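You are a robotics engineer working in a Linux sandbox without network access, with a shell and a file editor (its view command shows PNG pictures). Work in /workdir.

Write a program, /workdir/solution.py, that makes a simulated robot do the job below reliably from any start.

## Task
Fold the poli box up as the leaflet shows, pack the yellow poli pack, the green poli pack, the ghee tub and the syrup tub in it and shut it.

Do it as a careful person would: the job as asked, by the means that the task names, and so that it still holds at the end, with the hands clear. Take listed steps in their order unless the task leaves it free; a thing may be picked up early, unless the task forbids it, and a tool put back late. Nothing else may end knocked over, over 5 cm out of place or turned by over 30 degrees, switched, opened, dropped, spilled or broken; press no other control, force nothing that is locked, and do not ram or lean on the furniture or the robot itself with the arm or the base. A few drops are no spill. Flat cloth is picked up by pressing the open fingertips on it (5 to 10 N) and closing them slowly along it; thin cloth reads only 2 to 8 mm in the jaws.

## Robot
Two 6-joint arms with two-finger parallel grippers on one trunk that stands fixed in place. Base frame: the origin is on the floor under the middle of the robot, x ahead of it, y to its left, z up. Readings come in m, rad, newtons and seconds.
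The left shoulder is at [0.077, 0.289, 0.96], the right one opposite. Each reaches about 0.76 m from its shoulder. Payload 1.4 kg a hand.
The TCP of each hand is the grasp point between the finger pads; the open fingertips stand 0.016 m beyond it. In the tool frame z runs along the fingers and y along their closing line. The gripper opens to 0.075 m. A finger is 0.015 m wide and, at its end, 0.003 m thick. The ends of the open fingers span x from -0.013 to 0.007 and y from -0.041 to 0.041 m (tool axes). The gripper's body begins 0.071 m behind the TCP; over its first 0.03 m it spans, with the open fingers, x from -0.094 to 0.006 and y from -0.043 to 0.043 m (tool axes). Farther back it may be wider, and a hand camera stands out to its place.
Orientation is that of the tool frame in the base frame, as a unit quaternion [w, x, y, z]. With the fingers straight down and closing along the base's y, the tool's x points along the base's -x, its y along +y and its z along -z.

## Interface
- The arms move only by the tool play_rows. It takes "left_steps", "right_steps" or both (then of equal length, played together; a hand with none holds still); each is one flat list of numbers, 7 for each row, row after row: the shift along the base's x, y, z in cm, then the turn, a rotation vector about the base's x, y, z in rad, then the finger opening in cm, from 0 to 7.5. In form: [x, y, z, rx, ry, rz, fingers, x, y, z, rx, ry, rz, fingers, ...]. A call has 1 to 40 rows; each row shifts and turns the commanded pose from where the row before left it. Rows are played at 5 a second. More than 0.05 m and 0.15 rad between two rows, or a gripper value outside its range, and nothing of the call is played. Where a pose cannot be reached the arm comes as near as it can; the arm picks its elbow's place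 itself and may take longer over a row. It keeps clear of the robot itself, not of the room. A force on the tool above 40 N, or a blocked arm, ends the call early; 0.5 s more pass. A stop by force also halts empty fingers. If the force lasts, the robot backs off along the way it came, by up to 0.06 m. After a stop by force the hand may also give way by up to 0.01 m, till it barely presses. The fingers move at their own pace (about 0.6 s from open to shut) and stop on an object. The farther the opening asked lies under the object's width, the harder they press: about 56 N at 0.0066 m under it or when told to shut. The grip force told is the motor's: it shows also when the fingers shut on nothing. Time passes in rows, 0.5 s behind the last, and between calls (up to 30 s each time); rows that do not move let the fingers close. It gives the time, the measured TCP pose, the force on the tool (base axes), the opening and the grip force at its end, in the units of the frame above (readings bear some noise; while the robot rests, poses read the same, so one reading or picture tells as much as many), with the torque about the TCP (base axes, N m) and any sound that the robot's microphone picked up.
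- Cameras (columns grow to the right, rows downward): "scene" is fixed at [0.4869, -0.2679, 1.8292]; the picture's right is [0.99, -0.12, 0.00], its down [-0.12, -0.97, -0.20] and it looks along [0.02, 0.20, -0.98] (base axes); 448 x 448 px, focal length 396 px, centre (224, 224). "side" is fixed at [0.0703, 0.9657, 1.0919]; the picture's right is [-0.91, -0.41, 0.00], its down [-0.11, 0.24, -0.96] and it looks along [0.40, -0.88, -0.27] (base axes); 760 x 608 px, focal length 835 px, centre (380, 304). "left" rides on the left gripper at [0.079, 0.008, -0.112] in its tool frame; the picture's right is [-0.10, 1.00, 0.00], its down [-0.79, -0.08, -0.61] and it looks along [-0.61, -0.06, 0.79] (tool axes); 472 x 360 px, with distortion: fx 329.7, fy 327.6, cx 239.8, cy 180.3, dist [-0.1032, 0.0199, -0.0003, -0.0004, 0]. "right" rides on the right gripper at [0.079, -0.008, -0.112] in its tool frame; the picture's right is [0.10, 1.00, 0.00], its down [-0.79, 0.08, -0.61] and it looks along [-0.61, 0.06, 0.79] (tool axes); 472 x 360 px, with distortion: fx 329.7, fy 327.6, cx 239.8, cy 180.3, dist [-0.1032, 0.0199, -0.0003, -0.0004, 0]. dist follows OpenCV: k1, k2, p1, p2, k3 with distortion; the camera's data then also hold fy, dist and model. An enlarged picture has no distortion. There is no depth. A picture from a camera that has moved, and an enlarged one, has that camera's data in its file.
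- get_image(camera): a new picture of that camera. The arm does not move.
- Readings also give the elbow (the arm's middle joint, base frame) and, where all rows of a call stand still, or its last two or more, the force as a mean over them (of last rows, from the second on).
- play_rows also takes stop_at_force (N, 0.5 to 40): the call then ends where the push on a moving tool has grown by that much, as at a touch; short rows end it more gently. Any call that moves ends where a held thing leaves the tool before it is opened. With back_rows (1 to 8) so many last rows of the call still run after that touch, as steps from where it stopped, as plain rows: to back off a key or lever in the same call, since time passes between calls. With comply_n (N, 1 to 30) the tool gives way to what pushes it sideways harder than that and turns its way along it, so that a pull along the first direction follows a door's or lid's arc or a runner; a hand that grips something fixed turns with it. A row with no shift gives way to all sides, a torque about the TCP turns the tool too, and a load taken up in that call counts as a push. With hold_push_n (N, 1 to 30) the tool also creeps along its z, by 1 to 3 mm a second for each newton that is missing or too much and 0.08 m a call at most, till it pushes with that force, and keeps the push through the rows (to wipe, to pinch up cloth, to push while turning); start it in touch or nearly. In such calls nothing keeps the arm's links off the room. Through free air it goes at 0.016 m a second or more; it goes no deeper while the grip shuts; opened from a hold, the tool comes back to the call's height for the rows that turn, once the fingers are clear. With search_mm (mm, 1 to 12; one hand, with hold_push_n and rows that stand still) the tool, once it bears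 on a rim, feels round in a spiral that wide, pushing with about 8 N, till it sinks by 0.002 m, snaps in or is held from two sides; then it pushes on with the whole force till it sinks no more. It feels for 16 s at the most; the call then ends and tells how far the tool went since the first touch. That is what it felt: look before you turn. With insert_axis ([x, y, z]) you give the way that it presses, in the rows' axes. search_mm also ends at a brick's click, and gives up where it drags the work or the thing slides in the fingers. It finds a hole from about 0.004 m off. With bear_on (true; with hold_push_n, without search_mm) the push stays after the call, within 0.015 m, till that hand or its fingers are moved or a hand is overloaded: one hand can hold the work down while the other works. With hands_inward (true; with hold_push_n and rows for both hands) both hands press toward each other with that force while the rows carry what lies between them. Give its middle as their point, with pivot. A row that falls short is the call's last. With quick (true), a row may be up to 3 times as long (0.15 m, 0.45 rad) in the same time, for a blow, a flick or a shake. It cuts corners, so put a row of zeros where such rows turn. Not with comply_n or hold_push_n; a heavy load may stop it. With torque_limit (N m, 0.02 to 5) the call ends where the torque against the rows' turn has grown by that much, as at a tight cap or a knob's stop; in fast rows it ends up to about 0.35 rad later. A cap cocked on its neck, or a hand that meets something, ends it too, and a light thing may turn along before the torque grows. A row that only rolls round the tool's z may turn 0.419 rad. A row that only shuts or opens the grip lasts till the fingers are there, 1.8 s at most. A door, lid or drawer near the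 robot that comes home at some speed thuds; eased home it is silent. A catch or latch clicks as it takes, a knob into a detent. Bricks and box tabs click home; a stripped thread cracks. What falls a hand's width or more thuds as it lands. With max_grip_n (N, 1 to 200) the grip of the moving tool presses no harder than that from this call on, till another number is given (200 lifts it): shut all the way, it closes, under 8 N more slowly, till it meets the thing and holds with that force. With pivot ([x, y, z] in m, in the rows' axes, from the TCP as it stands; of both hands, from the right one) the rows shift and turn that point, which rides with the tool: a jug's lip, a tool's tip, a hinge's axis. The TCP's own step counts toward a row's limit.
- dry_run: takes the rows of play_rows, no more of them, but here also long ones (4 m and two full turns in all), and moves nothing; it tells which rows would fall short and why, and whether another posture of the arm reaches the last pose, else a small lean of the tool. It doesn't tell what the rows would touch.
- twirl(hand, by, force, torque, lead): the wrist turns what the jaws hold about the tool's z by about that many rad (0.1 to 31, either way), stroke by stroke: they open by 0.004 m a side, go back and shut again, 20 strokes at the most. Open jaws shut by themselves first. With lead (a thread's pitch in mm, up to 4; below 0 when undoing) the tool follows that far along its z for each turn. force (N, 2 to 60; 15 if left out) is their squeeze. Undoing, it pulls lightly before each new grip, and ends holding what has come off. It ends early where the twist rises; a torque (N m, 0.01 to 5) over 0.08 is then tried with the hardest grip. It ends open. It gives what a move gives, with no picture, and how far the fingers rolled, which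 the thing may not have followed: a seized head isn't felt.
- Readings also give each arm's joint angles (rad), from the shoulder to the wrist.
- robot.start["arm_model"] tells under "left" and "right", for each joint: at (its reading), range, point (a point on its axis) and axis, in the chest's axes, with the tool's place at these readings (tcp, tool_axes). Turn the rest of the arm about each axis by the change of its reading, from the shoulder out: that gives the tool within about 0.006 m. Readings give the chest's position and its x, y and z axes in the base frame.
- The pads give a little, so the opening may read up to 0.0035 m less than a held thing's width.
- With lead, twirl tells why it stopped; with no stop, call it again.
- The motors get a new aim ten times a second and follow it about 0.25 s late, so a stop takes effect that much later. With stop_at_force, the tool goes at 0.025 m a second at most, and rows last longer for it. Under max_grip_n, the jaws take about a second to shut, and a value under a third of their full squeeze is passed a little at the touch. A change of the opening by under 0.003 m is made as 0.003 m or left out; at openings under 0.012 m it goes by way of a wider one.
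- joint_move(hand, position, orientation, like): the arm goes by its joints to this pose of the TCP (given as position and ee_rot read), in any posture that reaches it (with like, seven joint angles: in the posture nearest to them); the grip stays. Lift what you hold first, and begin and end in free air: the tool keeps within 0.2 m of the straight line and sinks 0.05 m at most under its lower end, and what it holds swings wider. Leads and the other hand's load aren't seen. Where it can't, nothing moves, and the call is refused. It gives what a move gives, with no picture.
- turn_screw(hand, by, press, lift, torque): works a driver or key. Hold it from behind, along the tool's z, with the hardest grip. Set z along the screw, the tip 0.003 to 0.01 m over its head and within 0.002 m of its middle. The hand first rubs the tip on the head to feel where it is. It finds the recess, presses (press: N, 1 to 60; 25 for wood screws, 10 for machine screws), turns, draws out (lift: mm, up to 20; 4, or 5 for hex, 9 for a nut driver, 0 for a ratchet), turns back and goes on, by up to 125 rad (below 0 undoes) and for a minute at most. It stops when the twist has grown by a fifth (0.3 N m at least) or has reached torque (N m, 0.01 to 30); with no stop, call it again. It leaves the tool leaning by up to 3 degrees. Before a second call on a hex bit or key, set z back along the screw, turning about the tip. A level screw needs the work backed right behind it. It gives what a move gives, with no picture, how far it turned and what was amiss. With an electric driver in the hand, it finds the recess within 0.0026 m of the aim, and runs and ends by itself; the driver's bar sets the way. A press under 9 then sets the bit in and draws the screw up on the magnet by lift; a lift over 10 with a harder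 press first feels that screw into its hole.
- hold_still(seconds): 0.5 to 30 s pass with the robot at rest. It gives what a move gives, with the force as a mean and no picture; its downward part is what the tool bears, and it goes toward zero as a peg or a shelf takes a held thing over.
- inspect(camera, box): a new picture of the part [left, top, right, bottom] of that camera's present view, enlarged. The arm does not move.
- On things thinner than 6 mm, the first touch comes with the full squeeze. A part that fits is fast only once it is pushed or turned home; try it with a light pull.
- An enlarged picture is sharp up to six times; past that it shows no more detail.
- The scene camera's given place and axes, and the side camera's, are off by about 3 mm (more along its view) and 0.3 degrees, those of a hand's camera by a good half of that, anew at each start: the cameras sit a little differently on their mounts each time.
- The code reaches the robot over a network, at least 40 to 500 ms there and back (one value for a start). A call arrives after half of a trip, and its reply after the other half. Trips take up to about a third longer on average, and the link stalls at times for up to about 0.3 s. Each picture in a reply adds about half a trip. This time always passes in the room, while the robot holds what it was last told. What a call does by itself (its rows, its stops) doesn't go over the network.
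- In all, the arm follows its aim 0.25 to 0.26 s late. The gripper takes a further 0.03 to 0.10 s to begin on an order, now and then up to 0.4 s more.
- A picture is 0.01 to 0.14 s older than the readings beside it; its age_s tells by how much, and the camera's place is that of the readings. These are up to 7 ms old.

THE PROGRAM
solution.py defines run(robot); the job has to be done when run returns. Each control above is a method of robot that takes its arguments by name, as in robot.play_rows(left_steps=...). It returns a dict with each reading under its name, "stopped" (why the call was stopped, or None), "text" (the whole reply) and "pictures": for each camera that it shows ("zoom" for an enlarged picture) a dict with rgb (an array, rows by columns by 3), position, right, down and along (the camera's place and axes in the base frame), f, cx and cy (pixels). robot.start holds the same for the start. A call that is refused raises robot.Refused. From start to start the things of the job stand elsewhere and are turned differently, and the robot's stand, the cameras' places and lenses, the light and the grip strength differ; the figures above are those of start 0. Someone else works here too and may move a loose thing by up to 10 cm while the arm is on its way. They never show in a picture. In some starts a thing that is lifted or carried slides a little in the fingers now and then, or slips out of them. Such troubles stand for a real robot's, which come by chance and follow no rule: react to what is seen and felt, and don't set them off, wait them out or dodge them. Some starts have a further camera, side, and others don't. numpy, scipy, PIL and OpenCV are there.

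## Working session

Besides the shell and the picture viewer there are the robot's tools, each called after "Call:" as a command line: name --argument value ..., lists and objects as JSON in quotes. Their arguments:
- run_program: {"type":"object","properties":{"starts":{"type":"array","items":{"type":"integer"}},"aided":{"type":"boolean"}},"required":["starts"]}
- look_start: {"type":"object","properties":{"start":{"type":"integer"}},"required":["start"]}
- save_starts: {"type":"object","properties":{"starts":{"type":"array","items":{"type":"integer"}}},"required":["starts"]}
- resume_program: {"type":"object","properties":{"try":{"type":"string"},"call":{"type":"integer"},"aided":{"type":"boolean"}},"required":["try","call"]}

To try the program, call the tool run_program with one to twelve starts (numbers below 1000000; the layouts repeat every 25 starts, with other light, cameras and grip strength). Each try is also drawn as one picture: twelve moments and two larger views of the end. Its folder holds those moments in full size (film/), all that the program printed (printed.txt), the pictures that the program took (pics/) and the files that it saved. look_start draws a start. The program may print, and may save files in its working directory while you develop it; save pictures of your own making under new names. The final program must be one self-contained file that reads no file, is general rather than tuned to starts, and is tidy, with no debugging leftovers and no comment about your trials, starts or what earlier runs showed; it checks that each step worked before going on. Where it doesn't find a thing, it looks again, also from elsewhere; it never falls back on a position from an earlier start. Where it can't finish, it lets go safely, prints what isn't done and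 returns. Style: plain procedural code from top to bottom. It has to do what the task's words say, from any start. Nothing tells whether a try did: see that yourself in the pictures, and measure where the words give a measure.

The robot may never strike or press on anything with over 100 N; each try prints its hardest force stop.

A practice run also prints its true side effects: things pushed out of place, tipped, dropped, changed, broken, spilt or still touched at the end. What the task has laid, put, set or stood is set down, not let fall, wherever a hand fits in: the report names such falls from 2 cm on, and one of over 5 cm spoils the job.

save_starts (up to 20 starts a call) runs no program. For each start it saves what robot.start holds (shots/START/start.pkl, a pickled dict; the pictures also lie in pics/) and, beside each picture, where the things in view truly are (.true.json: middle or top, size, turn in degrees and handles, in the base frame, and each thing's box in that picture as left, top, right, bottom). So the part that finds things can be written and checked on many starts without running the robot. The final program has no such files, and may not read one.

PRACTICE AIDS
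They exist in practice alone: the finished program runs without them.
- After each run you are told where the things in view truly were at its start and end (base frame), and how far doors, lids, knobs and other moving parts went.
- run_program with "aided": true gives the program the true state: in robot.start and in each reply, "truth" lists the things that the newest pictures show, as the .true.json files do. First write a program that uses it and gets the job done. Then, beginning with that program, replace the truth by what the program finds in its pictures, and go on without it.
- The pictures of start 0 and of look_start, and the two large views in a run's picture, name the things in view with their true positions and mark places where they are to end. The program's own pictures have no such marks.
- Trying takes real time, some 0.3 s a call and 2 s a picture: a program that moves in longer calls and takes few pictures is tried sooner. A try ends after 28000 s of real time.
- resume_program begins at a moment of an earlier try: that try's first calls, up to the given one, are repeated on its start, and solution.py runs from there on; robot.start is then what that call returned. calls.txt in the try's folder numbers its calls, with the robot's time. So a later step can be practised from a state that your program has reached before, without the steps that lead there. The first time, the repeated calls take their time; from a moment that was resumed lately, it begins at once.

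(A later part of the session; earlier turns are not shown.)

Call:
run_program --starts '[1000,1001,1002,1003,1004,1005,1006,1007,1008,1009,1010,1011]'

```text
start 1000: the program ran to its end; ended at 2015 s after 564 calls; force stops 0; side effects: none; picture: runs/121_start1000/film.png
truly, at the start (base frame, m): poli box middle [0.373, 0.09, 0.741], turned 49.0 degrees; poli pack middle [0.678, -0.099, 0.757], turned -55.0 degrees; poli box inside top [0.372, 0.091, 0.743], turned 49.0 degrees; poli pack middle [0.612, -0.145, 0.757], turned -55.0 degrees; ghee tub middle [0.516, -0.156, 0.759], turned -55.0 degrees; syrup tub middle [0.568, -0.23, 0.759], turned -55.0 degrees; poli box left back ear middle [0.207, 0.082, 0.741], turned to 0.0 degrees (shut 90.0, open 0.0); poli box left side middle [0.297, 0.003, 0.741], turned to 0.0 degrees (shut 90.0, open 0.0); poli box back wall middle [0.282, 0.17, 0.741], turned to -0.0 degrees (shut 90.0, open 0.0); poli box left front ear middle [0.39, -0.077, 0.741], turned to -0.0 degrees (shut 90.0, open 0.0); poli box left lid wing middle [0.123, 0.168, 0.741], turned to 0.0 degrees (shut 90.0, open 0.0); poli box lid middle [0.195, 0.245, 0.741], turned to 0.0 degrees (shut 90.0, open 0.0); poli box right back ear middle [0.358, 0.256, 0.741], turned to 0.0 degrees (shut 90.0, open 0.0); poli box front wall middle [0.464, 0.011, 0.741], turned to -0.0 degrees (shut 90.0, open 0.0); poli box right side middle [0.449, 0.178, 0.741], turned to 0.0 degrees (shut 90.0, open 0.0); poli box wall top middle [0.485, -0.007, 0.741], turned to -0.0 degrees (shut 90.0, open 0.0)
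truly, at the end (base frame, m): poli box middle [0.315, 0.238, 0.741], turned 176.0 degrees; poli pack middle [0.319, 0.285, 0.756], turned 177.0 degrees; poli box inside top [0.315, 0.237, 0.743], turned 176.0 degrees; poli pack middle [0.31, 0.227, 0.756], turned -3.0 degrees; ghee tub middle [0.345, 0.18, 0.758], turned -65.0 degrees; syrup tub middle [0.272, 0.179, 0.758], turned 58.0 degrees
truly, parts that move: poli box left back ear turns from 90 (shut) to 0 (open) degrees: 0 at the start, -77.6 to 154 on the way, 89.6 at the end; poli box left side turns from 90 (shut) to 0 (open) degrees: 0 at the start, 0 to 160.5 on the way, 90.6 at the end; poli box back wall turns from 90 (shut) to 0 (open) degrees: -0 at the start, -6.3 to 90.5 on the way, 88.3 at the end; poli box left front ear turns from 90 (shut) to 0 (open) degrees: -0 at the start, -77.6 to 158.5 on the way, 89.6 at the end; poli box left lid wing turns from 90 (shut) to 0 (open) degrees: 0 at the start, -0.1 to 156.4 on the way, 91.3 at the end; poli box lid turns from 90 (shut) to 0 (open) degrees: 0 at the start, -1.2 to 93.8 on the way, 93.8 at the end; poli box right back ear turns from 90 (shut) to 0 (open) degrees: 0 at the start, -76.5 to 157.4 on the way, 89.5 at the end; poli box front wall turns from 90 (shut) to 0 (open) degrees: -0 at the start, -3 to 90.4 on the way, 89.4 at the end

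start 1001: the program ran to its end; ended at 1725 s after 514 calls; force stops 0; side effects: none; picture: runs/121_start1001/film.png
truly, at the start (base frame, m): poli box middle [0.407, 0.157, 0.741], turned 7.0 degrees; poli pack middle [0.328, -0.183, 0.757], turned 98.0 degrees; poli box inside top [0.407, 0.159, 0.743], turned 7.0 degrees; poli pack middle [0.407, -0.172, 0.757], turned 98.0 degrees; ghee tub middle [0.498, -0.205, 0.759], turned 98.0 degrees; syrup tub middle [0.485, -0.116, 0.759], turned 98.0 degrees; order tray middle [0.412, -0.171, 0.746], turned 98.0 degrees; poli box left side middle [0.292, 0.143, 0.741], turned to 0.0 degrees (shut 90.0, open 0.0); poli box left front ear middle [0.308, 0.021, 0.741], turned to -0.0 degrees (shut 90.0, open 0.0); poli box front wall middle [0.422, 0.038, 0.741], turned to -0.0 degrees (shut 90.0, open 0.0); poli box wall top middle [0.426, 0.01, 0.741], turned to -0.0 degrees (shut 90.0, open 0.0); poli box inner wall middle [0.429, -0.016, 0.741], turned to 0.0 degrees (shut 90.0, open 0.0); poli box left back ear middle [0.277, 0.262, 0.741], turned to 0.0 degrees (shut 90.0, open 0.0); poli box back wall middle [0.392, 0.277, 0.741], turned to -0.0 degrees (shut 90.0, open 0.0); poli box right side middle [0.522, 0.172, 0.741], turned to 0.0 degrees (shut 90.0, open 0.0); poli box right front ear middle [0.537, 0.05, 0.741], turned to -0.0 degrees (shut 90.0, open 0.0)
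truly, at the end (base frame, m): poli box middle [0.452, 0.066, 0.741], turned 143.0 degrees; poli pack middle [0.485, 0.099, 0.756], turned -36.0 degrees; poli box inside top [0.451, 0.064, 0.743], turned 143.0 degrees; poli pack middle [0.449, 0.055, 0.756], turned -37.0 degrees; ghee tub middle [0.444, -0.008, 0.758], turned -98.0 degrees; syrup tub middle [0.388, 0.036, 0.758], turned 114.0 degrees
truly, parts that move: poli box left side turns from 90 (shut) to 0 (open) degrees: 0 at the start, 0 to 160.3 on the way, 89.6 at the end; poli box left front ear turns from 90 (shut) to 0 (open) degrees: -0 at the start, -77 to 157.6 on the way, 89.6 at the end; poli box front wall turns from 90 (shut) to 0 (open) degrees: -0 at the start, -5.8 to 90.6 on the way, 89.4 at the end; poli box wall top turns from 90 (shut) to 0 (open) degrees: -0 at the start, -0.1 to 90.9 on the way, 89.2 at the end; poli box inner wall turns from 90 (shut) to 0 (open) degrees: 0 at the start, 0 to 109.4 on the way, 90 at the end; poli box left back ear turns from 90 (shut) to 0 (open) degrees: 0 at the start, -77 to 158.6 on the way, 89.4 at the end; poli box back wall turns from 90 (shut) to 0 (open) degrees: -0 at the start, -2.3 to 90.5 on the way, 87.7 at the end; poli box right side turns from 90 (shut) to 0 (open) degrees: 0 at the start, 0 to 151.3 on the way, 89.6 at the end

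start 1002: the program ran to its end; ended at 1425 s after 425 calls; force stops 0; side effects: none; picture: runs/121_start1002/film.png
truly, at the start (base frame, m): poli box middle [0.31, 0.237, 0.741], turned 46.0 degrees; poli pack middle [0.545, 0.028, 0.757], turned -34.0 degrees; poli box inside top [0.309, 0.238, 0.743], turned 46.0 degrees; poli pack middle [0.5, -0.038, 0.757], turned -34.0 degrees; ghee tub middle [0.415, -0.083, 0.759], turned -34.0 degrees; syrup tub middle [0.49, -0.134, 0.759], turned -34.0 degrees; poli box front wall middle [0.398, 0.153, 0.741], turned to -0.0 degrees (shut 90.0, open 0.0); poli box wall top middle [0.417, 0.134, 0.741], turned to -0.0 degrees (shut 90.0, open 0.0); poli box left side middle [0.23, 0.154, 0.741], turned to 0.0 degrees (shut 90.0, open 0.0); poli box inner wall middle [0.437, 0.116, 0.741], turned to 0.0 degrees (shut 90.0, open 0.0); poli box left front ear middle [0.319, 0.069, 0.741], turned to -0.0 degrees (shut 90.0, open 0.0); poli box right side middle [0.391, 0.321, 0.741], turned to 0.0 degrees (shut 90.0, open 0.0); poli box right front ear middle [0.479, 0.236, 0.741], turned to -0.0 degrees (shut 90.0, open 0.0); poli box back wall middle [0.223, 0.321, 0.741], turned to -0.0 degrees (shut 90.0, open 0.0); poli box left back ear middle [0.144, 0.237, 0.741], turned to 0.0 degrees (shut 90.0, open 0.0); poli box right back ear middle [0.304, 0.404, 0.741], turned to 0.0 degrees (shut 90.0, open 0.0)
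truly, at the end (base frame, m): poli box middle [0.322, 0.159, 0.741], turned 4.0 degrees; poli pack middle [0.545, 0.017, 0.757], turned -35.0 degrees; poli box inside top [0.322, 0.161, 0.743], turned 4.0 degrees; poli pack middle [0.499, -0.048, 0.757], turned -35.0 degrees; ghee tub middle [0.412, -0.092, 0.759], turned -34.0 degrees; syrup tub middle [0.486, -0.143, 0.759], turned -35.0 degrees; poli box lid flap middle [0.305, 0.443, 0.891], turned to 62.4 degrees (shut 90.0, open 0.0); poli box left lid wing middle [0.224, 0.359, 0.834], turned to 93.1 degrees (shut 90.0, open 0.0); poli box lid middle [0.309, 0.373, 0.817], turned to 11.6 degrees (shut 90.0, open 0.0); poli box right lid wing middle [0.396, 0.369, 0.834], turned to 92.6 degrees (shut 90.0, open 0.0)
truly, parts that move: poli box front wall turns from 90 (shut) to 0 (open) degrees: -0 at the start, -0.5 to 90.3 on the way, 89.4 at the end; poli box wall top turns from 90 (shut) to 0 (open) degrees: -0 at the start, -0.1 to 89.3 on the way, 89.1 at the end; poli box left side turns from 90 (shut) to 0 (open) degrees: 0 at the start, 0 to 160.4 on the way, 89.9 at the end; poli box inner wall turns from 90 (shut) to 0 (open) degrees: 0 at the start, 0 to 108.2 on the way, 90.1 at the end; poli box left front ear turns from 90 (shut) to 0 (open) degrees: -0 at the start, -77.4 to 158 on the way, 89.6 at the end; poli box right side turns from 90 (shut) to 0 (open) degrees: 0 at the start, 0 to 159.8 on the way, 89.8 at the end; poli box right front ear turns from 90 (shut) to 0 (open) degrees: -0 at the start, -75.5 to 157.9 on the way, 89.6 at the end; poli box back wall turns from 90 (shut) to 0 (open) degrees: -0 at the start, -4.3 to 70.2 on the way, 25.1 at the end

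start 1003: the program ran to its end; ended at 2023 s after 568 calls; force stops 0; side effects: none; picture: runs/121_start1003/film.png
truly, at the start (base frame, m): poli box middle [0.401, 0.271, 0.741], turned 36.0 degrees; poli pack middle [0.54, -0.074, 0.757], turned 122.0 degrees; poli box inside top [0.4, 0.273, 0.743], turned 36.0 degrees; poli pack middle [0.607, -0.032, 0.757], turned 122.0 degrees; ghee tub middle [0.703, -0.024, 0.759], turned 122.0 degrees; syrup tub middle [0.655, 0.052, 0.759], turned 122.0 degrees; poli box left side middle [0.308, 0.203, 0.741], turned to 0.0 degrees (shut 90.0, open 0.0); poli box left front ear middle [0.38, 0.104, 0.741], turned to -0.0 degrees (shut 90.0, open 0.0); poli box left back ear middle [0.237, 0.3, 0.741], turned to 0.0 degrees (shut 90.0, open 0.0); poli box front wall middle [0.472, 0.174, 0.741], turned to -0.0 degrees (shut 90.0, open 0.0); poli box back wall middle [0.329, 0.368, 0.741], turned to -0.0 degrees (shut 90.0, open 0.0); poli box wall top middle [0.489, 0.152, 0.741], turned to -0.0 degrees (shut 90.0, open 0.0); poli box inner wall middle [0.505, 0.13, 0.741], turned to 0.0 degrees (shut 90.0, open 0.0); poli box left lid wing middle [0.174, 0.401, 0.741], turned to 0.0 degrees (shut 90.0, open 0.0); poli box right side middle [0.494, 0.34, 0.741], turned to 0.0 degrees (shut 90.0, open 0.0); poli box lid middle [0.261, 0.462, 0.741], turned to 0.0 degrees (shut 90.0, open 0.0)
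truly, at the end (base frame, m): poli box middle [0.382, 0.17, 0.741], turned 159.0 degrees; poli pack middle [0.397, 0.21, 0.756], turned 159.0 degrees; poli box inside top [0.382, 0.168, 0.743], turned 159.0 degrees; poli pack middle [0.377, 0.155, 0.756], turned -21.0 degrees; ghee tub middle [0.396, 0.095, 0.758], turned 39.0 degrees; syrup tub middle [0.329, 0.121, 0.758], turned -111.0 degrees
truly, parts that move: poli box left side turns from 90 (shut) to 0 (open) degrees: 0 at the start, 0 to 160.3 on the way, 90.5 at the end; poli box left front ear turns from 90 (shut) to 0 (open) degrees: -0 at the start, -77.1 to 156.3 on the way, 89.6 at the end; poli box left back ear turns from 90 (shut) to 0 (open) degrees: 0 at the start, -77 to 157.6 on the way, 89.5 at the end; poli box front wall turns from 90 (shut) to 0 (open) degrees: -0 at the start, -2.3 to 90.4 on the way, 89.4 at the end; poli box back wall turns from 90 (shut) to 0 (open) degrees: -0 at the start, -3.1 to 90.5 on the way, 87.5 at the end; poli box wall top turns from 90 (shut) to 0 (open) degrees: -0 at the start, -0.1 to 88.9 on the way, 88.6 at the end; poli box inner wall turns from 90 (shut) to 0 (open) degrees: 0 at the start, 0 to 109.1 on the way, 90.5 at the end; poli box left lid wing turns from 90 (shut) to 0 (open) degrees: 0 at the start, 0 to 157.5 on the way, 92.4 at the end

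start 1004: the program ran to its end; ended at 2007 s after 556 calls; force stops 1, the hardest at 40 N; side effects: none; picture: runs/121_start1004/film.png
truly, at the start (base frame, m): poli box middle [0.493, 0.247, 0.741], turned 14.0 degrees; poli pack middle [0.355, -0.195, 0.757], turned -178.0 degrees; poli box inside top [0.493, 0.249, 0.743], turned 14.0 degrees; poli pack middle [0.353, -0.115, 0.757], turned -178.0 degrees; ghee tub middle [0.396, -0.029, 0.759], turned -178.0 degrees; syrup tub middle [0.306, -0.031, 0.759], turned -178.0 degrees; order tray middle [0.353, -0.11, 0.746], turned -178.0 degrees; poli box left side middle [0.381, 0.218, 0.741], turned to 0.0 degrees (shut 90.0, open 0.0); poli box left back ear middle [0.351, 0.335, 0.741], turned to 0.0 degrees (shut 90.0, open 0.0); poli box left front ear middle [0.412, 0.1, 0.741], turned to -0.0 degrees (shut 90.0, open 0.0); poli box back wall middle [0.463, 0.364, 0.741], turned to -0.0 degrees (shut 90.0, open 0.0); poli box front wall middle [0.523, 0.13, 0.741], turned to -0.0 degrees (shut 90.0, open 0.0); poli box left lid wing middle [0.331, 0.452, 0.741], turned to 0.0 degrees (shut 90.0, open 0.0); poli box wall top middle [0.53, 0.103, 0.741], turned to -0.0 degrees (shut 90.0, open 0.0); poli box inner wall middle [0.537, 0.077, 0.741], turned to 0.0 degrees (shut 90.0, open 0.0); poli box lid middle [0.434, 0.476, 0.741], turned to 0.0 degrees (shut 90.0, open 0.0)
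truly, at the end (base frame, m): poli box middle [0.366, 0.297, 0.741], turned -160.0 degrees; poli pack middle [0.419, 0.293, 0.756], turned 116.0 degrees; poli box inside top [0.367, 0.295, 0.743], turned -160.0 degrees; poli pack middle [0.362, 0.3, 0.756], turned -68.0 degrees; ghee tub middle [0.335, 0.237, 0.758], turned -70.0 degrees; syrup tub middle [0.31, 0.305, 0.758], turned -70.0 degrees
truly, parts that move: poli box left side turns from 90 (shut) to 0 (open) degrees: 0 at the start, 0 to 149.4 on the way, 91.6 at the end; poli box left back ear turns from 90 (shut) to 0 (open) degrees: 0 at the start, -39.4 to 157.1 on the way, 89.5 at the end; poli box left front ear turns from 90 (shut) to 0 (open) degrees: -0 at the start, -39.5 to 157.7 on the way, 89.6 at the end; poli box back wall turns from 90 (shut) to 0 (open) degrees: -0 at the start, -5.9 to 90.5 on the way, 87.5 at the end; poli box front wall turns from 90 (shut) to 0 (open) degrees: -0 at the start, -2.4 to 90.6 on the way, 89.4 at the end; poli box left lid wing turns from 90 (shut) to 0 (open) degrees: 0 at the start, -0.1 to 157.1 on the way, 91.8 at the end; poli box wall top turns from 90 (shut) to 0 (open) degrees: -0 at the start, -0.2 to 91.4 on the way, 90.8 at the end; poli box inner wall turns from 90 (shut) to 0 (open) degrees: 0 at the start, 0 to 109.6 on the way, 88.3 at the end

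start 1005: the program ran to its end; ended at 2059 s after 560 calls; force stops 0; side effects: none; picture: runs/121_start1005/film.png
truly, at the start (base frame, m): poli box middle [0.313, 0.165, 0.741], turned 52.0 degrees; poli pack middle [0.691, 0.083, 0.757], turned -48.0 degrees; poli box inside top [0.311, 0.166, 0.743], turned 52.0 degrees; poli pack middle [0.631, 0.03, 0.757], turned -48.0 degrees; ghee tub middle [0.538, 0.007, 0.759], turned -48.0 degrees; syrup tub middle [0.598, -0.06, 0.759], turned -48.0 degrees; poli box right side middle [0.383, 0.257, 0.741], turned to 0.0 degrees (shut 90.0, open 0.0); poli box left front ear middle [0.339, -0.001, 0.741], turned to -0.0 degrees (shut 90.0, open 0.0); poli box back wall middle [0.217, 0.239, 0.741], turned to -0.0 degrees (shut 90.0, open 0.0); poli box right back ear middle [0.288, 0.33, 0.741], turned to 0.0 degrees (shut 90.0, open 0.0); poli box front wall middle [0.408, 0.091, 0.741], turned to -0.0 degrees (shut 90.0, open 0.0); poli box right front ear middle [0.48, 0.182, 0.741], turned to -0.0 degrees (shut 90.0, open 0.0); poli box left side middle [0.242, 0.074, 0.741], turned to 0.0 degrees (shut 90.0, open 0.0); poli box wall top middle [0.43, 0.075, 0.741], turned to -0.0 degrees (shut 90.0, open 0.0); poli box inner wall middle [0.451, 0.058, 0.741], turned to 0.0 degrees (shut 90.0, open 0.0); poli box lid middle [0.126, 0.31, 0.741], turned to 0.0 degrees (shut 90.0, open 0.0)
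truly, at the end (base frame, m): poli box middle [0.383, 0.11, 0.741], turned 42.0 degrees; poli pack middle [0.419, 0.087, 0.756], turned -138.0 degrees; poli box inside top [0.382, 0.112, 0.743], turned 42.0 degrees; poli pack middle [0.373, 0.124, 0.756], turned -138.0 degrees; ghee tub middle [0.312, 0.135, 0.758], turned -167.0 degrees; syrup tub middle [0.364, 0.184, 0.758], turned 162.0 degrees
truly, parts that move: poli box right side turns from 90 (shut) to 0 (open) degrees: 0 at the start, 0 to 160 on the way, 90.1 at the end; poli box left front ear turns from 90 (shut) to 0 (open) degrees: -0 at the start, -76.7 to 157.1 on the way, 89.6 at the end; poli box back wall turns from 90 (shut) to 0 (open) degrees: -0 at the start, -2.9 to 90.5 on the way, 87.5 at the end; poli box right back ear turns from 90 (shut) to 0 (open) degrees: 0 at the start, -75.9 to 157.6 on the way, 89.5 at the end; poli box front wall turns from 90 (shut) to 0 (open) degrees: -0 at the start, -2.1 to 90.6 on the way, 89.4 at the end; poli box right front ear turns from 90 (shut) to 0 (open) degrees: -0 at the start, -75.9 to 157.7 on the way, 89.6 at the end; poli box left side turns from 90 (shut) to 0 (open) degrees: 0 at the start, 0 to 160.2 on the way, 89.6 at the end; poli box wall top turns from 90 (shut) to 0 (open) degrees: -0 at the start, -0.2 to 87.3 on the way, 87.1 at the end

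start 1006: the program ran to its end; ended at 1908 s after 506 calls; force stops 0; side effects: none; picture: runs/121_start1006/film.png
truly, at the start (base frame, m): poli box middle [0.398, 0.191, 0.741], turned 31.0 degrees; poli pack middle [0.706, 0.018, 0.757], turned -38.0 degrees; poli box inside top [0.398, 0.192, 0.743], turned 31.0 degrees; poli pack middle [0.657, -0.045, 0.757], turned -38.0 degrees; ghee tub middle [0.57, -0.085, 0.759], turned -38.0 degrees; syrup tub middle [0.641, -0.14, 0.759], turned -38.0 degrees; poli box left side middle [0.3, 0.131, 0.741], turned to 0.0 degrees (shut 90.0, open 0.0); poli box left back ear middle [0.237, 0.234, 0.741], turned to 0.0 degrees (shut 90.0, open 0.0); poli box left front ear middle [0.363, 0.026, 0.741], turned to -0.0 degrees (shut 90.0, open 0.0); poli box back wall middle [0.336, 0.294, 0.741], turned to -0.0 degrees (shut 90.0, open 0.0); poli box front wall middle [0.461, 0.088, 0.741], turned to -0.0 degrees (shut 90.0, open 0.0); poli box left lid wing middle [0.184, 0.341, 0.741], turned to 0.0 degrees (shut 90.0, open 0.0); poli box wall top middle [0.475, 0.064, 0.741], turned to -0.0 degrees (shut 90.0, open 0.0); poli box inner wall middle [0.489, 0.041, 0.741], turned to 0.0 degrees (shut 90.0, open 0.0); poli box right side middle [0.497, 0.251, 0.741], turned to 0.0 degrees (shut 90.0, open 0.0); poli box lid middle [0.276, 0.393, 0.741], turned to 0.0 degrees (shut 90.0, open 0.0)
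truly, at the end (base frame, m): poli box middle [0.341, 0.122, 0.741], turned 172.0 degrees; poli pack middle [0.348, 0.163, 0.756], turned 172.0 degrees; poli box inside top [0.341, 0.12, 0.743], turned 172.0 degrees; poli pack middle [0.342, 0.106, 0.756], turned 172.0 degrees; ghee tub middle [0.371, 0.053, 0.758], turned -9.0 degrees; syrup tub middle [0.297, 0.058, 0.758], turned -158.0 degrees
truly, parts that move: poli box left side turns from 90 (shut) to 0 (open) degrees: 0 at the start, 0 to 152.7 on the way, 90.1 at the end; poli box left back ear turns from 90 (shut) to 0 (open) degrees: 0 at the start, -52.3 to 149.6 on the way, 89.5 at the end; poli box left front ear turns from 90 (shut) to 0 (open) degrees: -0 at the start, -45.9 to 157.6 on the way, 89.6 at the end; poli box back wall turns from 90 (shut) to 0 (open) degrees: -0 at the start, -2.5 to 90.5 on the way, 88.1 at the end; poli box front wall turns from 90 (shut) to 0 (open) degrees: -0 at the start, -5.2 to 90.3 on the way, 89.4 at the end; poli box left lid wing turns from 90 (shut) to 0 (open) degrees: 0 at the start, 0 to 160 on the way, 93.7 at the end; poli box wall top turns from 90 (shut) to 0 (open) degrees: -0 at the start, -0.1 to 95 on the way, 91.2 at the end; poli box inner wall turns from 90 (shut) to 0 (open) degrees: 0 at the start, 0 to 109.9 on the way, 87.9 at the end

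start 1007: the program ran to its end; ended at 1594 s after 452 calls; force stops 0; side effects: none; picture: runs/121_start1007/film.png
truly, at the start (base frame, m): poli box middle [0.359, -0.152, 0.741], turned 3.0 degrees; poli pack middle [0.31, -0.517, 0.757], turned 92.0 degrees; poli box inside top [0.359, -0.15, 0.743], turned 3.0 degrees; poli pack middle [0.39, -0.514, 0.757], turned 92.0 degrees; ghee tub middle [0.477, -0.556, 0.759], turned 92.0 degrees; syrup tub middle [0.474, -0.466, 0.759], turned 92.0 degrees; poli box left back ear middle [0.237, -0.038, 0.741], turned to 0.0 degrees (shut 90.0, open 0.0); poli box back wall middle [0.352, -0.031, 0.741], turned to -0.0 degrees (shut 90.0, open 0.0); poli box left lid wing middle [0.24, 0.081, 0.741], turned to 0.0 degrees (shut 90.0, open 0.0); poli box left side middle [0.244, -0.158, 0.741], turned to 0.0 degrees (shut 90.0, open 0.0); poli box lid middle [0.346, 0.084, 0.741], turned to 0.0 degrees (shut 90.0, open 0.0); poli box right back ear middle [0.468, -0.025, 0.741], turned to 0.0 degrees (shut 90.0, open 0.0); poli box right lid wing middle [0.451, 0.093, 0.741], turned to 0.0 degrees (shut 90.0, open 0.0); poli box right side middle [0.475, -0.145, 0.741], turned to 0.0 degrees (shut 90.0, open 0.0); poli box lid flap middle [0.34, 0.195, 0.741], turned to 0.0 degrees (shut 90.0, open 0.0); poli box left front ear middle [0.251, -0.281, 0.741], turned to -0.0 degrees (shut 90.0, open 0.0)
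truly, at the end (base frame, m): poli box middle [0.402, -0.053, 0.741], turned 25.0 degrees; poli pack middle [0.418, -0.094, 0.756], turned -156.0 degrees; poli box inside top [0.402, -0.052, 0.743], turned 25.0 degrees; poli pack middle [0.394, -0.043, 0.756], turned -154.0 degrees; ghee tub middle [0.342, -0.012, 0.758], turned -155.0 degrees; syrup tub middle [0.407, 0.015, 0.758], turned -154.0 degrees
truly, parts that move: poli box left back ear turns from 90 (shut) to 0 (open) degrees: 0 at the start, -46.2 to 157.5 on the way, 89.8 at the end; poli box back wall turns from 90 (shut) to 0 (open) degrees: -0 at the start, -2.4 to 90.5 on the way, 87.5 at the end; poli box left lid wing turns from 90 (shut) to 0 (open) degrees: 0 at the start, 0 to 157.2 on the way, 92.2 at the end; poli box left side turns from 90 (shut) to 0 (open) degrees: 0 at the start, 0 to 151 on the way, 90.1 at the end; poli box lid turns from 90 (shut) to 0 (open) degrees: 0 at the start, -0.2 to 94.5 on the way, 94.5 at the end; poli box right back ear turns from 90 (shut) to 0 (open) degrees: 0 at the start, -36.3 to 156.4 on the way, 89.9 at the end; poli box right lid wing turns from 90 (shut) to 0 (open) degrees: 0 at the start, 0 to 160.7 on the way, 93.8 at the end; poli box right side turns from 90 (shut) to 0 (open) degrees: 0 at the start, 0 to 148.5 on the way, 89.6 at the end

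start 1008: the program ran to its end; ended at 1618 s after 459 calls; force stops 0; side effects: none; picture: runs/121_start1008/film.png
truly, at the start (base frame, m): poli box middle [0.391, -0.105, 0.741], turned -19.0 degrees; poli pack middle [0.526, -0.355, 0.757], turned -3.0 degrees; poli box inside top [0.391, -0.103, 0.743], turned -19.0 degrees; poli pack middle [0.521, -0.435, 0.757], turned -3.0 degrees; ghee tub middle [0.471, -0.518, 0.759], turned -3.0 degrees; syrup tub middle [0.561, -0.523, 0.759], turned -3.0 degrees; poli box left side middle [0.281, -0.068, 0.741], turned to 0.0 degrees (shut 90.0, open 0.0); poli box left back ear middle [0.32, 0.046, 0.741], turned to 0.0 degrees (shut 90.0, open 0.0); poli box inner wall middle [0.334, -0.271, 0.741], turned to 0.0 degrees (shut 90.0, open 0.0); poli box left front ear middle [0.242, -0.184, 0.741], turned to -0.0 degrees (shut 90.0, open 0.0); poli box back wall middle [0.429, 0.01, 0.741], turned to -0.0 degrees (shut 90.0, open 0.0); poli box wall top middle [0.343, -0.245, 0.741], turned to -0.0 degrees (shut 90.0, open 0.0); poli box front wall middle [0.352, -0.219, 0.741], turned to -0.0 degrees (shut 90.0, open 0.0); poli box left lid wing middle [0.367, 0.156, 0.741], turned to 0.0 degrees (shut 90.0, open 0.0); poli box right front ear middle [0.461, -0.258, 0.741], turned to -0.0 degrees (shut 90.0, open 0.0); order tray middle [0.521, -0.44, 0.746], turned -3.0 degrees
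truly, at the end (base frame, m): poli box middle [0.353, 0.219, 0.741], turned 174.0 degrees; poli pack middle [0.371, 0.264, 0.756], turned 175.0 degrees; poli box inside top [0.353, 0.217, 0.743], turned 174.0 degrees; poli pack middle [0.363, 0.207, 0.756], turned 174.0 degrees; ghee tub middle [0.38, 0.153, 0.758], turned 24.0 degrees; syrup tub middle [0.311, 0.164, 0.758], turned -96.0 degrees
truly, parts that move: poli box left side turns from 90 (shut) to 0 (open) degrees: 0 at the start, 0 to 151.6 on the way, 90.3 at the end; poli box left back ear turns from 90 (shut) to 0 (open) degrees: 0 at the start, -42.7 to 156.7 on the way, 89.4 at the end; poli box inner wall turns from 90 (shut) to 0 (open) degrees: 0 at the start, 0 to 110.8 on the way, 90.5 at the end; poli box left front ear turns from 90 (shut) to 0 (open) degrees: -0 at the start, -48.6 to 157.5 on the way, 89.6 at the end; poli box back wall turns from 90 (shut) to 0 (open) degrees: -0 at the start, -2.4 to 90.5 on the way, 87.5 at the end; poli box wall top turns from 90 (shut) to 0 (open) degrees: -0 at the start, -0.1 to 89 on the way, 88.6 at the end; poli box front wall turns from 90 (shut) to 0 (open) degrees: -0 at the start, -1.3 to 90.6 on the way, 89.4 at the end; poli box left lid wing turns from 90 (shut) to 0 (open) degrees: 0 at the start, -0.1 to 159.7 on the way, 92.9 at the end

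start 1009: the program ran to its end; ended at 2457 s after 794 calls; force stops 2, the hardest at 41 N; side effects: none; picture: runs/121_start1009/film.png
truly, at the start (base frame, m): poli box middle [0.43, 0.156, 0.741], turned 48.0 degrees; poli pack middle [0.731, -0.012, 0.757], turned -39.0 degrees; poli box inside top [0.429, 0.157, 0.743], turned 48.0 degrees; poli pack middle [0.681, -0.075, 0.757], turned -39.0 degrees; ghee tub middle [0.593, -0.113, 0.759], turned -39.0 degrees; syrup tub middle [0.663, -0.169, 0.759], turned -39.0 degrees; poli box back wall middle [0.341, 0.237, 0.741], turned to -0.0 degrees (shut 90.0, open 0.0); poli box left back ear middle [0.263, 0.152, 0.741], turned to 0.0 degrees (shut 90.0, open 0.0); poli box left side middle [0.352, 0.071, 0.741], turned to 0.0 degrees (shut 90.0, open 0.0); poli box right back ear middle [0.419, 0.322, 0.741], turned to 0.0 degrees (shut 90.0, open 0.0); poli box lid middle [0.255, 0.315, 0.741], turned to 0.0 degrees (shut 90.0, open 0.0); poli box right side middle [0.508, 0.242, 0.741], turned to 0.0 degrees (shut 90.0, open 0.0); poli box left lid wing middle [0.182, 0.239, 0.741], turned to 0.0 degrees (shut 90.0, open 0.0); poli box right lid wing middle [0.324, 0.396, 0.741], turned to 0.0 degrees (shut 90.0, open 0.0); poli box front wall middle [0.519, 0.075, 0.741], turned to -0.0 degrees (shut 90.0, open 0.0); poli box left front ear middle [0.443, -0.012, 0.741], turned to -0.0 degrees (shut 90.0, open 0.0)
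truly, at the end (base frame, m): poli box middle [0.551, 0.303, 0.741], turned 148.0 degrees; poli pack middle [0.567, 0.325, 0.756], turned -22.0 degrees; poli box inside top [0.55, 0.301, 0.743], turned 148.0 degrees; poli pack middle [0.544, 0.285, 0.756], turned 158.0 degrees; ghee tub middle [0.582, 0.222, 0.758], turned -118.0 degrees; syrup tub middle [0.496, 0.248, 0.758], turned -143.0 degrees; poli box lid flap middle [0.477, 0.187, 0.944], turned to 80.6 degrees (shut 90.0, open 0.0); poli box right lid wing middle [0.408, 0.239, 0.853], turned to 92.2 degrees (shut 90.0, open 0.0)
truly, parts that move: poli box back wall turns from 90 (shut) to 0 (open) degrees: -0 at the start, -2.4 to 68.3 on the way, 18.6 at the end; poli box left back ear turns from 90 (shut) to 0 (open) degrees: 0 at the start, -48.9 to 155.4 on the way, 91.1 at the end; poli box left side turns from 90 (shut) to 0 (open) degrees: 0 at the start, 0 to 151.7 on the way, 89.1 at the end; poli box right back ear turns from 90 (shut) to 0 (open) degrees: 0 at the start, -75.3 to 157.8 on the way, 92.4 at the end; poli box lid turns from 90 (shut) to 0 (open) degrees: 0 at the start, -0.6 to 119.9 on the way, 66.9 at the end; poli box right side turns from 90 (shut) to 0 (open) degrees: 0 at the start, 0 to 159.8 on the way, 89.1 at the end; poli box left lid wing turns from 90 (shut) to 0 (open) degrees: 0 at the start, 0 to 158.2 on the way, 92.7 at the end; poli box right lid wing turns from 90 (shut) to 0 (open) degrees: 0 at the start, 0 to 157.2 on the way, 92.2 at the end

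start 1010: the program ran to its end; ended at 1760 s after 500 calls; force stops 0; side effects: none; picture: runs/121_start1010/film.png
truly, at the start (base frame, m): poli box middle [0.496, 0.251, 0.741], turned -8.0 degrees; poli pack middle [0.376, -0.034, 0.757], turned 7.0 degrees; poli box inside top [0.496, 0.252, 0.743], turned -8.0 degrees; poli pack middle [0.386, -0.113, 0.757], turned 7.0 degrees; ghee tub middle [0.352, -0.203, 0.759], turned 7.0 degrees; syrup tub middle [0.441, -0.192, 0.759], turned 7.0 degrees; order tray middle [0.386, -0.118, 0.746], turned 7.0 degrees; poli box left front ear middle [0.364, 0.146, 0.741], turned to -0.0 degrees (shut 90.0, open 0.0); poli box left side middle [0.382, 0.267, 0.741], turned to 0.0 degrees (shut 90.0, open 0.0); poli box front wall middle [0.478, 0.131, 0.741], turned to -0.0 degrees (shut 90.0, open 0.0); poli box wall top middle [0.474, 0.104, 0.741], turned to -0.0 degrees (shut 90.0, open 0.0); poli box inner wall middle [0.471, 0.077, 0.741], turned to 0.0 degrees (shut 90.0, open 0.0); poli box left back ear middle [0.399, 0.386, 0.741], turned to 0.0 degrees (shut 90.0, open 0.0); poli box right front ear middle [0.592, 0.113, 0.741], turned to -0.0 degrees (shut 90.0, open 0.0); poli box back wall middle [0.514, 0.37, 0.741], turned to -0.0 degrees (shut 90.0, open 0.0); poli box right side middle [0.61, 0.234, 0.741], turned to 0.0 degrees (shut 90.0, open 0.0)
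truly, at the end (base frame, m): poli box middle [0.455, 0.184, 0.741], turned 41.0 degrees; poli pack middle [0.411, 0.158, 0.756], turned 131.0 degrees; poli box inside top [0.454, 0.185, 0.743], turned 41.0 degrees; poli pack middle [0.446, 0.198, 0.756], turned -49.0 degrees; ghee tub middle [0.464, 0.25, 0.758], turned 132.0 degrees; syrup tub middle [0.51, 0.197, 0.758], turned 41.0 degrees
truly, parts that move: poli box left front ear turns from 90 (shut) to 0 (open) degrees: -0 at the start, -77.1 to 158 on the way, 89.6 at the end; poli box left side turns from 90 (shut) to 0 (open) degrees: 0 at the start, 0 to 160.4 on the way, 89.9 at the end; poli box front wall turns from 90 (shut) to 0 (open) degrees: -0 at the start, -3.6 to 90.1 on the way, 89.4 at the end; poli box wall top turns from 90 (shut) to 0 (open) degrees: -0 at the start, -0.1 to 91.9 on the way, 88.7 at the end; poli box inner wall turns from 90 (shut) to 0 (open) degrees: 0 at the start, 0 to 108.8 on the way, 90.5 at the end; poli box left back ear turns from 90 (shut) to 0 (open) degrees: 0 at the start, -77.1 to 157.7 on the way, 89.4 at the end; poli box right front ear turns from 90 (shut) to 0 (open) degrees: -0 at the start, -73.3 to 155.2 on the way, 89.6 at the end; poli box back wall turns from 90 (shut) to 0 (open) degrees: -0 at the start, -2.4 to 90.5 on the way, 87.5 at the end

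start 1011: the program ran to its end; ended at 1808 s after 517 calls; force stops 0; side effects: none; picture: runs/121_start1011/film.png
truly, at the start (base frame, m): poli box middle [0.332, 0.199, 0.741], turned 74.0 degrees; poli pack middle [0.611, 0.018, 0.757], turned -43.0 degrees; poli box inside top [0.331, 0.199, 0.743], turned 74.0 degrees; poli pack middle [0.556, -0.04, 0.757], turned -43.0 degrees; ghee tub middle [0.465, -0.071, 0.759], turned -43.0 degrees; syrup tub middle [0.53, -0.132, 0.759], turned -43.0 degrees; poli box left side middle [0.3, 0.088, 0.741], turned to 0.0 degrees (shut 90.0, open 0.0); poli box back wall middle [0.216, 0.232, 0.741], turned to -0.0 degrees (shut 90.0, open 0.0); poli box left back ear middle [0.185, 0.121, 0.741], turned to 0.0 degrees (shut 90.0, open 0.0); poli box right side middle [0.364, 0.31, 0.741], turned to 0.0 degrees (shut 90.0, open 0.0); poli box front wall middle [0.448, 0.165, 0.741], turned to -0.0 degrees (shut 90.0, open 0.0); poli box right back ear middle [0.249, 0.343, 0.741], turned to 0.0 degrees (shut 90.0, open 0.0); poli box left front ear middle [0.418, 0.054, 0.741], turned to -0.0 degrees (shut 90.0, open 0.0); poli box wall top middle [0.475, 0.158, 0.741], turned to -0.0 degrees (shut 90.0, open 0.0); poli box lid middle [0.105, 0.264, 0.741], turned to -0.0 degrees (shut 90.0, open 0.0); poli box inner wall middle [0.5, 0.15, 0.741], turned to 0.0 degrees (shut 90.0, open 0.0)
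truly, at the end (base frame, m): poli box middle [0.333, 0.23, 0.741], turned -175.0 degrees; poli pack middle [0.328, 0.271, 0.756], turned -175.0 degrees; poli box inside top [0.333, 0.228, 0.743], turned -175.0 degrees; poli pack middle [0.332, 0.216, 0.756], turned -175.0 degrees; ghee tub middle [0.376, 0.166, 0.758], turned -86.0 degrees; syrup tub middle [0.305, 0.163, 0.758], turned -85.0 degrees
truly, parts that move: poli box left side turns from 90 (shut) to 0 (open) degrees: 0 at the start, 0 to 149.6 on the way, 90.7 at the end; poli box back wall turns from 90 (shut) to 0 (open) degrees: -0 at the start, -2.4 to 90.5 on the way, 87.5 at the end; poli box left back ear turns from 90 (shut) to 0 (open) degrees: 0 at the start, -40.3 to 153.4 on the way, 89.5 at the end; poli box right side turns from 90 (shut) to 0 (open) degrees: 0 at the start, 0 to 159.8 on the way, 89.6 at the end; poli box front wall turns from 90 (shut) to 0 (open) degrees: -0 at the start, -0.8 to 90.4 on the way, 89.4 at the end; poli box right back ear turns from 90 (shut) to 0 (open) degrees: 0 at the start, -75.5 to 157.8 on the way, 89.4 at the end; poli box left front ear turns from 90 (shut) to 0 (open) degrees: -0 at the start, -38.9 to 157.7 on the way, 89.6 at the end; poli box wall top turns from 90 (shut) to 0 (open) degrees: -0 at the start, -0.1 to 88.7 on the way, 88.2 at the end
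```

```bash
cd /workdir; tmp/SUM runs/121_start*; tmp/L runs/121_start1002/log.txt | grep -v 'hardest press' | sed -n '/== pack/,$p' | head -50
```

```text
121_start1000:  lift2 roll6 pinc1 roll1 pres1 pinc1 push1 roll2 pinc1 pack4 shut1   BW=88 L=95 LLW=91 RLW=92 LF=87
121_start1001:  lift2 roll6 pinc1 roll1 pres1 pinc1 push1 roll2 pinc1 pack4 shut1   BW=87 L=96 LLW=94 RLW=91 LF=86
121_start1002:  1 Stopped, as the yellow poli pack is not ; 6 no hand can reach both the box and the y; lift2 roll4 pinc1 roll1 pres1 pinc1 push1 roll2 pinc1   BW=25 L=10 LLW=93 RLW=91 LF=64
121_start1003:  1 a pose was out of reach; 1 there is no room for it; lift3 roll6 pinc1 roll1 pres1 pinc1 push1 roll2 pinc1 pack4 shut1   BW=87 L=96 LLW=91 RLW=92 LF=87
121_start1004:  1 (left hand): 40 N ; lift4 roll4 pinc1 roll1 pres1 pinc1 push1 roll2 pinc1 pack4 shut1   BW=87 L=96 LLW=91 RLW=94 LF=87
121_start1005:  lift3 roll4 pinc1 roll1 pres1 pinc1 push1 roll2 pinc1 pack4 shut1   BW=87 L=96 LLW=92 RLW=94 LF=87
121_start1006:  lift2 roll5 pinc1 roll1 pres1 pinc1 push1 roll2 pinc1 pack4 shut1   BW=87 L=98 LLW=94 RLW=93 LF=86
121_start1007:  lift2 roll5 pinc1 roll1 pres1 pinc1 push1 roll2 pinc1 pack4 shut1   BW=87 L=95 LLW=90 RLW=96 LF=87
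121_start1008:  lift3 roll4 pinc1 roll1 pres1 pinc1 push1 roll2 pinc1 pack4 shut1   BW=87 L=95 LLW=92 RLW=94 LF=87
121_start1009:  1 (left hand): 40 N ; 1 (left hand): 41 N ; 1 Stopped, as the lid does not stay shut -; lift2 roll4 pinc1 roll1 pres1 pinc1 push1 roll2 pinc1 pack4 shut6   BW=30 L=47 LLW=107 RLW=101 LF=89
121_start1010:  lift2 roll5 pinc1 roll1 pres1 pinc1 push1 roll2 pinc1 pack4 shut1   BW=87 L=98 LLW=90 RLW=93 LF=87
121_start1011:  lift2 roll4 pinc1 roll1 pres1 pinc1 push1 roll2 pinc1 pack4 shut1   BW=87 L=96 LLW=94 RLW=91 LF=87
== pack the goods
 see tray #376 q1.00 d[0, 1, 0]
 see YPP #377 q1.00 d[0, 1, -1]
setback: no hand can reach both the box and the yellow poli pack
 see tray #378 q1.00 d[0, 0, 0]
 see box #379 q0.98 d[0, 0, 0] 
 see YPP #380 q1.00 d[0, 0, 0]
 see tray #381 q1.00 d[0, 0, 0]
 see YPP #382 q1.00 d[0, 0, 0]
setback: no hand can reach both the box and the yellow poli pack
 see tray #383 q1.00 d[0, 0, 0]
 see box #384 q0.98 d[0, 0, 0] 
 see YPP #385 q1.00 d[0, 1, 0]
 see tray #386 q1.00 d[0, 0, 0]
 see YPP #387 q1.00 d[0, 0, 0]
setback: no hand can reach both the box and the yellow poli pack
 see tray #388 q1.00 d[0, 0, 0]
 see box #389 q0.98 d[0, 0, 0] 
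 see YPP #390 q1.00 d[0, 0, 0]
 see tray #391 q1.00 d[0, 0, 0]
 see YPP #392 q1.00 d[0, -1, 0]
setback: no hand can reach both the box and the yellow poli pack
 see tray #393 q1.00 d[0, 0, 0]
 see box #394 q0.98 d[0, 0, 0] 
 see YPP #395 q1.00 d[0, 0, 0]
 see tray #396 q1.00 d[0, 0, 0]
 see YPP #397 q1.00 d[0, 0, 0]
setback: no hand can reach both the box and the yellow poli pack
 see tray #398 q1.00 d[0, 0, 0]
 see box #399 q0.98 d[0, 0, 0] 
 see YPP #400 q1.00 d[0, 1, 0]
 see tray #401 q1.00 d[0, 0, 0]
 see YPP #402 q1.00 d[0, 0, 0]
setback: no hand can reach both the box and the yellow poli pack
 see tray #403 q1.00 d[0, 0, 0]
 see box #404 q0.98 d[0, 0, 0] 
 see YPP #405 q1.00 d[0, -1, 0]
Stopped, as the yellow poli pack is not packed - not done: pack the goods, shut the box
 slide box [459, 16, 14] -> [319, 156, 4]
 see box #415 q0.91 d[3, 0, 0] BW=25
 slide tray [634, -250, 48] -> [494, -50, 58]
 see tray #425 q1.00 d[3, -5, -2]
END 425 real 1254 LS=90 RS=89 LFE=90 RFE=90 LBE=88 RBE=82 FW=90 WT=90 IW=90 BW=25 L=10 LLW=93 RLW=91 LF=64
```

```bash
cd /workdir; tmp/L runs/121_start1009/log.txt | grep -v 'hardest press' | sed -n '/== pack/,$p' | cut -c1-170 | head -150
```

```text
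== pack the goods
 see tray #364 q1.00 d[0, 0, 0]
 see YPP #365 q1.00 d[-3, 1, 0]
 slide box [431, 66, 22] -> [331, 346, 22]
 see box #375 q0.79 d[3, -3, 0] L=14
 slide tray [747, -216, 123] -> [447, 84, 123]
 see tray #386 q1.00 d[0, -13, 1]
 see YPP #387 q1.00 d[1, -1, -1]
pack yellow poli pack l c0 [-19, -212, 14] t0 r-113 l c0 [0, -41, 13] t0 r18 0 (0, 0)
 see YPP #389 left q0.98 d[2, 3, 0]
 see box #398 q0.87 d[0, 0, 0] LF=96
 see YPP #399 q0.99 d[0, -1, 1]
 see tray #400 q1.00 d[0, 0, 0]
 see GPP #401 q0.70 d[-2, -1, 0]
pack green poli pack l c0 [-2, -290, 14] t0 r60 l c0 [0, 13, 13] t0 r8 0 (0, 0)
 see GPP #403 left q0.72 d[0, -1, 0]
 see box #412 q0.87 d[0, 0, 0] 
 see GPP #413 q0.57 d[1, 0, 0]
 see tray #414 q1.00 d[0, 0, 0]
 see GT #415 q0.71 d[1, -2, 0]
pack ghee tub l c0 [-27, -381, 14] t0 r-101 l c0 [-36, 63, 13] t0 r-79 0 (0, 0)
 see GT #417 left q0.78 d[-3, -5, 0]
 see box #426 q0.87 d[0, 0, 0] 
 see GT #427 q0.62 d[-3, 6, 0]
 see tray #428 q1.00 d[0, 0, 0]
 see ST #429 q0.61 d[0, -2, 0]
pack syrup tub l c0 [61, -363, 14] t0 r-110 l c0 [36, 63, 13] t0 r-82 0 (0, 0)
 see ST #431 left q0.72 d[0, -6, 0]
 see box #440 q0.87 d[0, 0, 0] 
 see ST #441 q0.59 d[-2, 6, 0]
@441 stage pack the goods t=1503 real=1121
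== shut the box
shut_lid BW=88 L=93 LF=87
 slide tray [447, 71, 124] -> [747, -209, 134]
 see tray #452 q1.00 d[13, 12, 0]
 slide box [335, 344, 22] -> [415, 124, 152]
 see box #463 q0.81 d[1, -1, 0] LLW=93
 ready [416, 123, 152] merit 48 l c10 [0, 112, 198] t22 r17 r c3 [0, 103, 38] t26 r57 cpu 7
 see box #506 q0.67 d[-4, 22, 5] BW=43 L=37 LF=39
 see box #507 q0.72 d[9, 21, 0] BW=29 L=46 LF=44
shut_lid BW=88 L=93 LF=87
 slide box [420, 166, 158] -> [380, 146, 168]
 see box #517 q0.81 d[8, 15, -1] BW=25 LF=48
 ready [389, 161, 167] merit 48 l c10 [0, 82, 191] t21 r24 r c11 [0, 103, 38] t29 r43
 >> 531 tuck_flap/shut_lid/attempt/_ ['stopped in row 3 (left hand): the held thing left the tool; the commanded pose is now the measured one']
 >> 538 tuck_flap/shut_lid/attempt/_ ['stopped in row 3 (left hand): the held thing left the tool; the commanded pose is now the measured one']
 >> 544 tuck_flap/shut_lid/attempt/_ ['stopped in row 3 (left hand): the held thing left the tool; the commanded pose is now the measured one']
 >> 555 tuck_flap/shut_lid/attempt/_ ['stopped in row 3 (left hand): the force on the tool passed its limit at 41 N
setback: stopped in row 3 (left hand): the force on the tool passed its limit at 41 N
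 see tray #564 q1.00 d[0, 0, 0]
 see box #565 q0.51 NO d[0, 0, 0] BW=25 L=47 LF=48
 see box #566 WIDE q0.81 d[17, 115, 8] BW=63 L=11 RLW=107 LF=90
 see box #567 q0.83 d[0, -1, 0] BW=63 L=11 RLW=108 LF=94
shut_lid BW=88 L=93 LF=87
 slide box [406, 275, 175] -> [326, 295, 165]
 see box #577 q0.82 d[10, -2, 1] 
 ready [335, 294, 166] merit 40 l c0 [0, 50, 206] t8 r3 r c11 [-12, 103, 38] t16 r100
 >> 581 move/shut_lid ['stopped in row 31 (left hand): the force on the tool passed its limit at 40 N
setback: stopped in row 31 (left hand): the force on the tool passed its limit at 40 N
 see tray #586 q1.00 d[0, 0, 0]
 see box #587 q0.79 d[0, 0, 0] BW=64 L=12 LF=94
shut_lid BW=88 L=93 LF=87
 slide box [336, 294, 166] -> [496, 54, 146]
 see box #597 q0.81 d[4, 12, 1] LLW=100 LF=105
 ready [500, 66, 147] merit 33 l c10 [0, 50, 206] t21 r1 r c3 [0, 103, 38] t26 r52 cpu 5
 >> 613 tuck_flap/shut_lid/attempt/_ ['stopped in row 3 (left hand): the held thing left the tool; the commanded pose is now the measured one']
 >> 624 tuck_flap/shut_lid/attempt/_ ['stopped in row 3 (left hand): the held thing left the tool; the commanded pose is now the measured one']
 see box #643 q0.51 NO d[0, 0, 0] BW=63 L=12 LF=105
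 see box #644 WIDE q0.90 d[89, 131, -2] BW=63 L=1 LF=83
 see box #645 q0.89 d[-1, 1, 0] BW=32 L=39 RLW=104 LF=94
shut_lid BW=88 L=93 LF=87
 slide box [588, 198, 145] -> [408, 118, 155]
 see box #655 q0.90 d[10, -1, 1] LBE=91 RBE=91 LLW=94 RLW=95
 ready [418, 118, 156] merit 51 l c10 [0, 80, 195] t21 r16 r c3 [0, 103, 38] t26 r52 cpu 5
 >> 664 tuck_flap/shut_lid/attempt/_ ['stopped in row 3 (left hand): the held thing left the tool; the commanded pose is now the measured one']
 >> 670 tuck_flap/shut_lid/attempt/_ ['stopped in row 3 (left hand): the held thing left the tool; the commanded pose is now the measured one']
 see box #701 q0.33 NO d[0, 0, 0] BW=31 L=40 LF=95
 see box #702 WIDE q0.76 d[52, 112, 3] BW=55 L=22 RLW=106 LF=88
 see box #703 q0.59 d[-2, 0, 0] BW=39 L=43 LF=89
shut_lid BW=88 L=93 LF=87
 slide box [469, 230, 159] -> [469, 170, 149]
 see box #713 q0.75 d[-4, 8, 1] 
 ready [465, 177, 150] merit 38 l c0 [0, 59, 190] t1 r-3 r c13 [12, 103, 38] t29 r-87 cpu 5
 >> 723 tuck_flap/shut_lid/attempt/_ ['stopped in row 3 (left hand): the held thing left the tool; the commanded pose is now the measured one']
 >> 725 tuck_flap/shut_lid/attempt/_ ['stopped in row 3 (left hand): the held thing left the tool; the commanded pose is now the measured one']
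 see box #762 q0.40 NO d[0, 0, 0] BW=38 L=43 LF=91
 see box #763 WIDE q0.66 d[83, 126, -2] BW=53 L=24 LLW=89 RLW=101 LF=87
 see box #764 q0.63 d[10, 17, 0] BW=30 L=47 LLW=107 RLW=101 LF=89
Stopped, as the lid does not stay shut - not done: shut the box
 slide tray [759, -197, 135] -> [679, -77, 55]
 see tray #774 q1.00 d[11, -2, 0]
 see tray #784 q1.00 d[9, -5, 1]
 slide tray [689, -82, 56] -> [669, -82, 56]
 see tray #794 q1.00 d[6, 2, 0]
END 794 real 1893 LS=90 RS=88 LFE=90 RFE=90 LBE=90 RBE=91 FW=90 WT=90 IW=90 BW=30 L=47 LLW=107 RLW=101 LF=89
```

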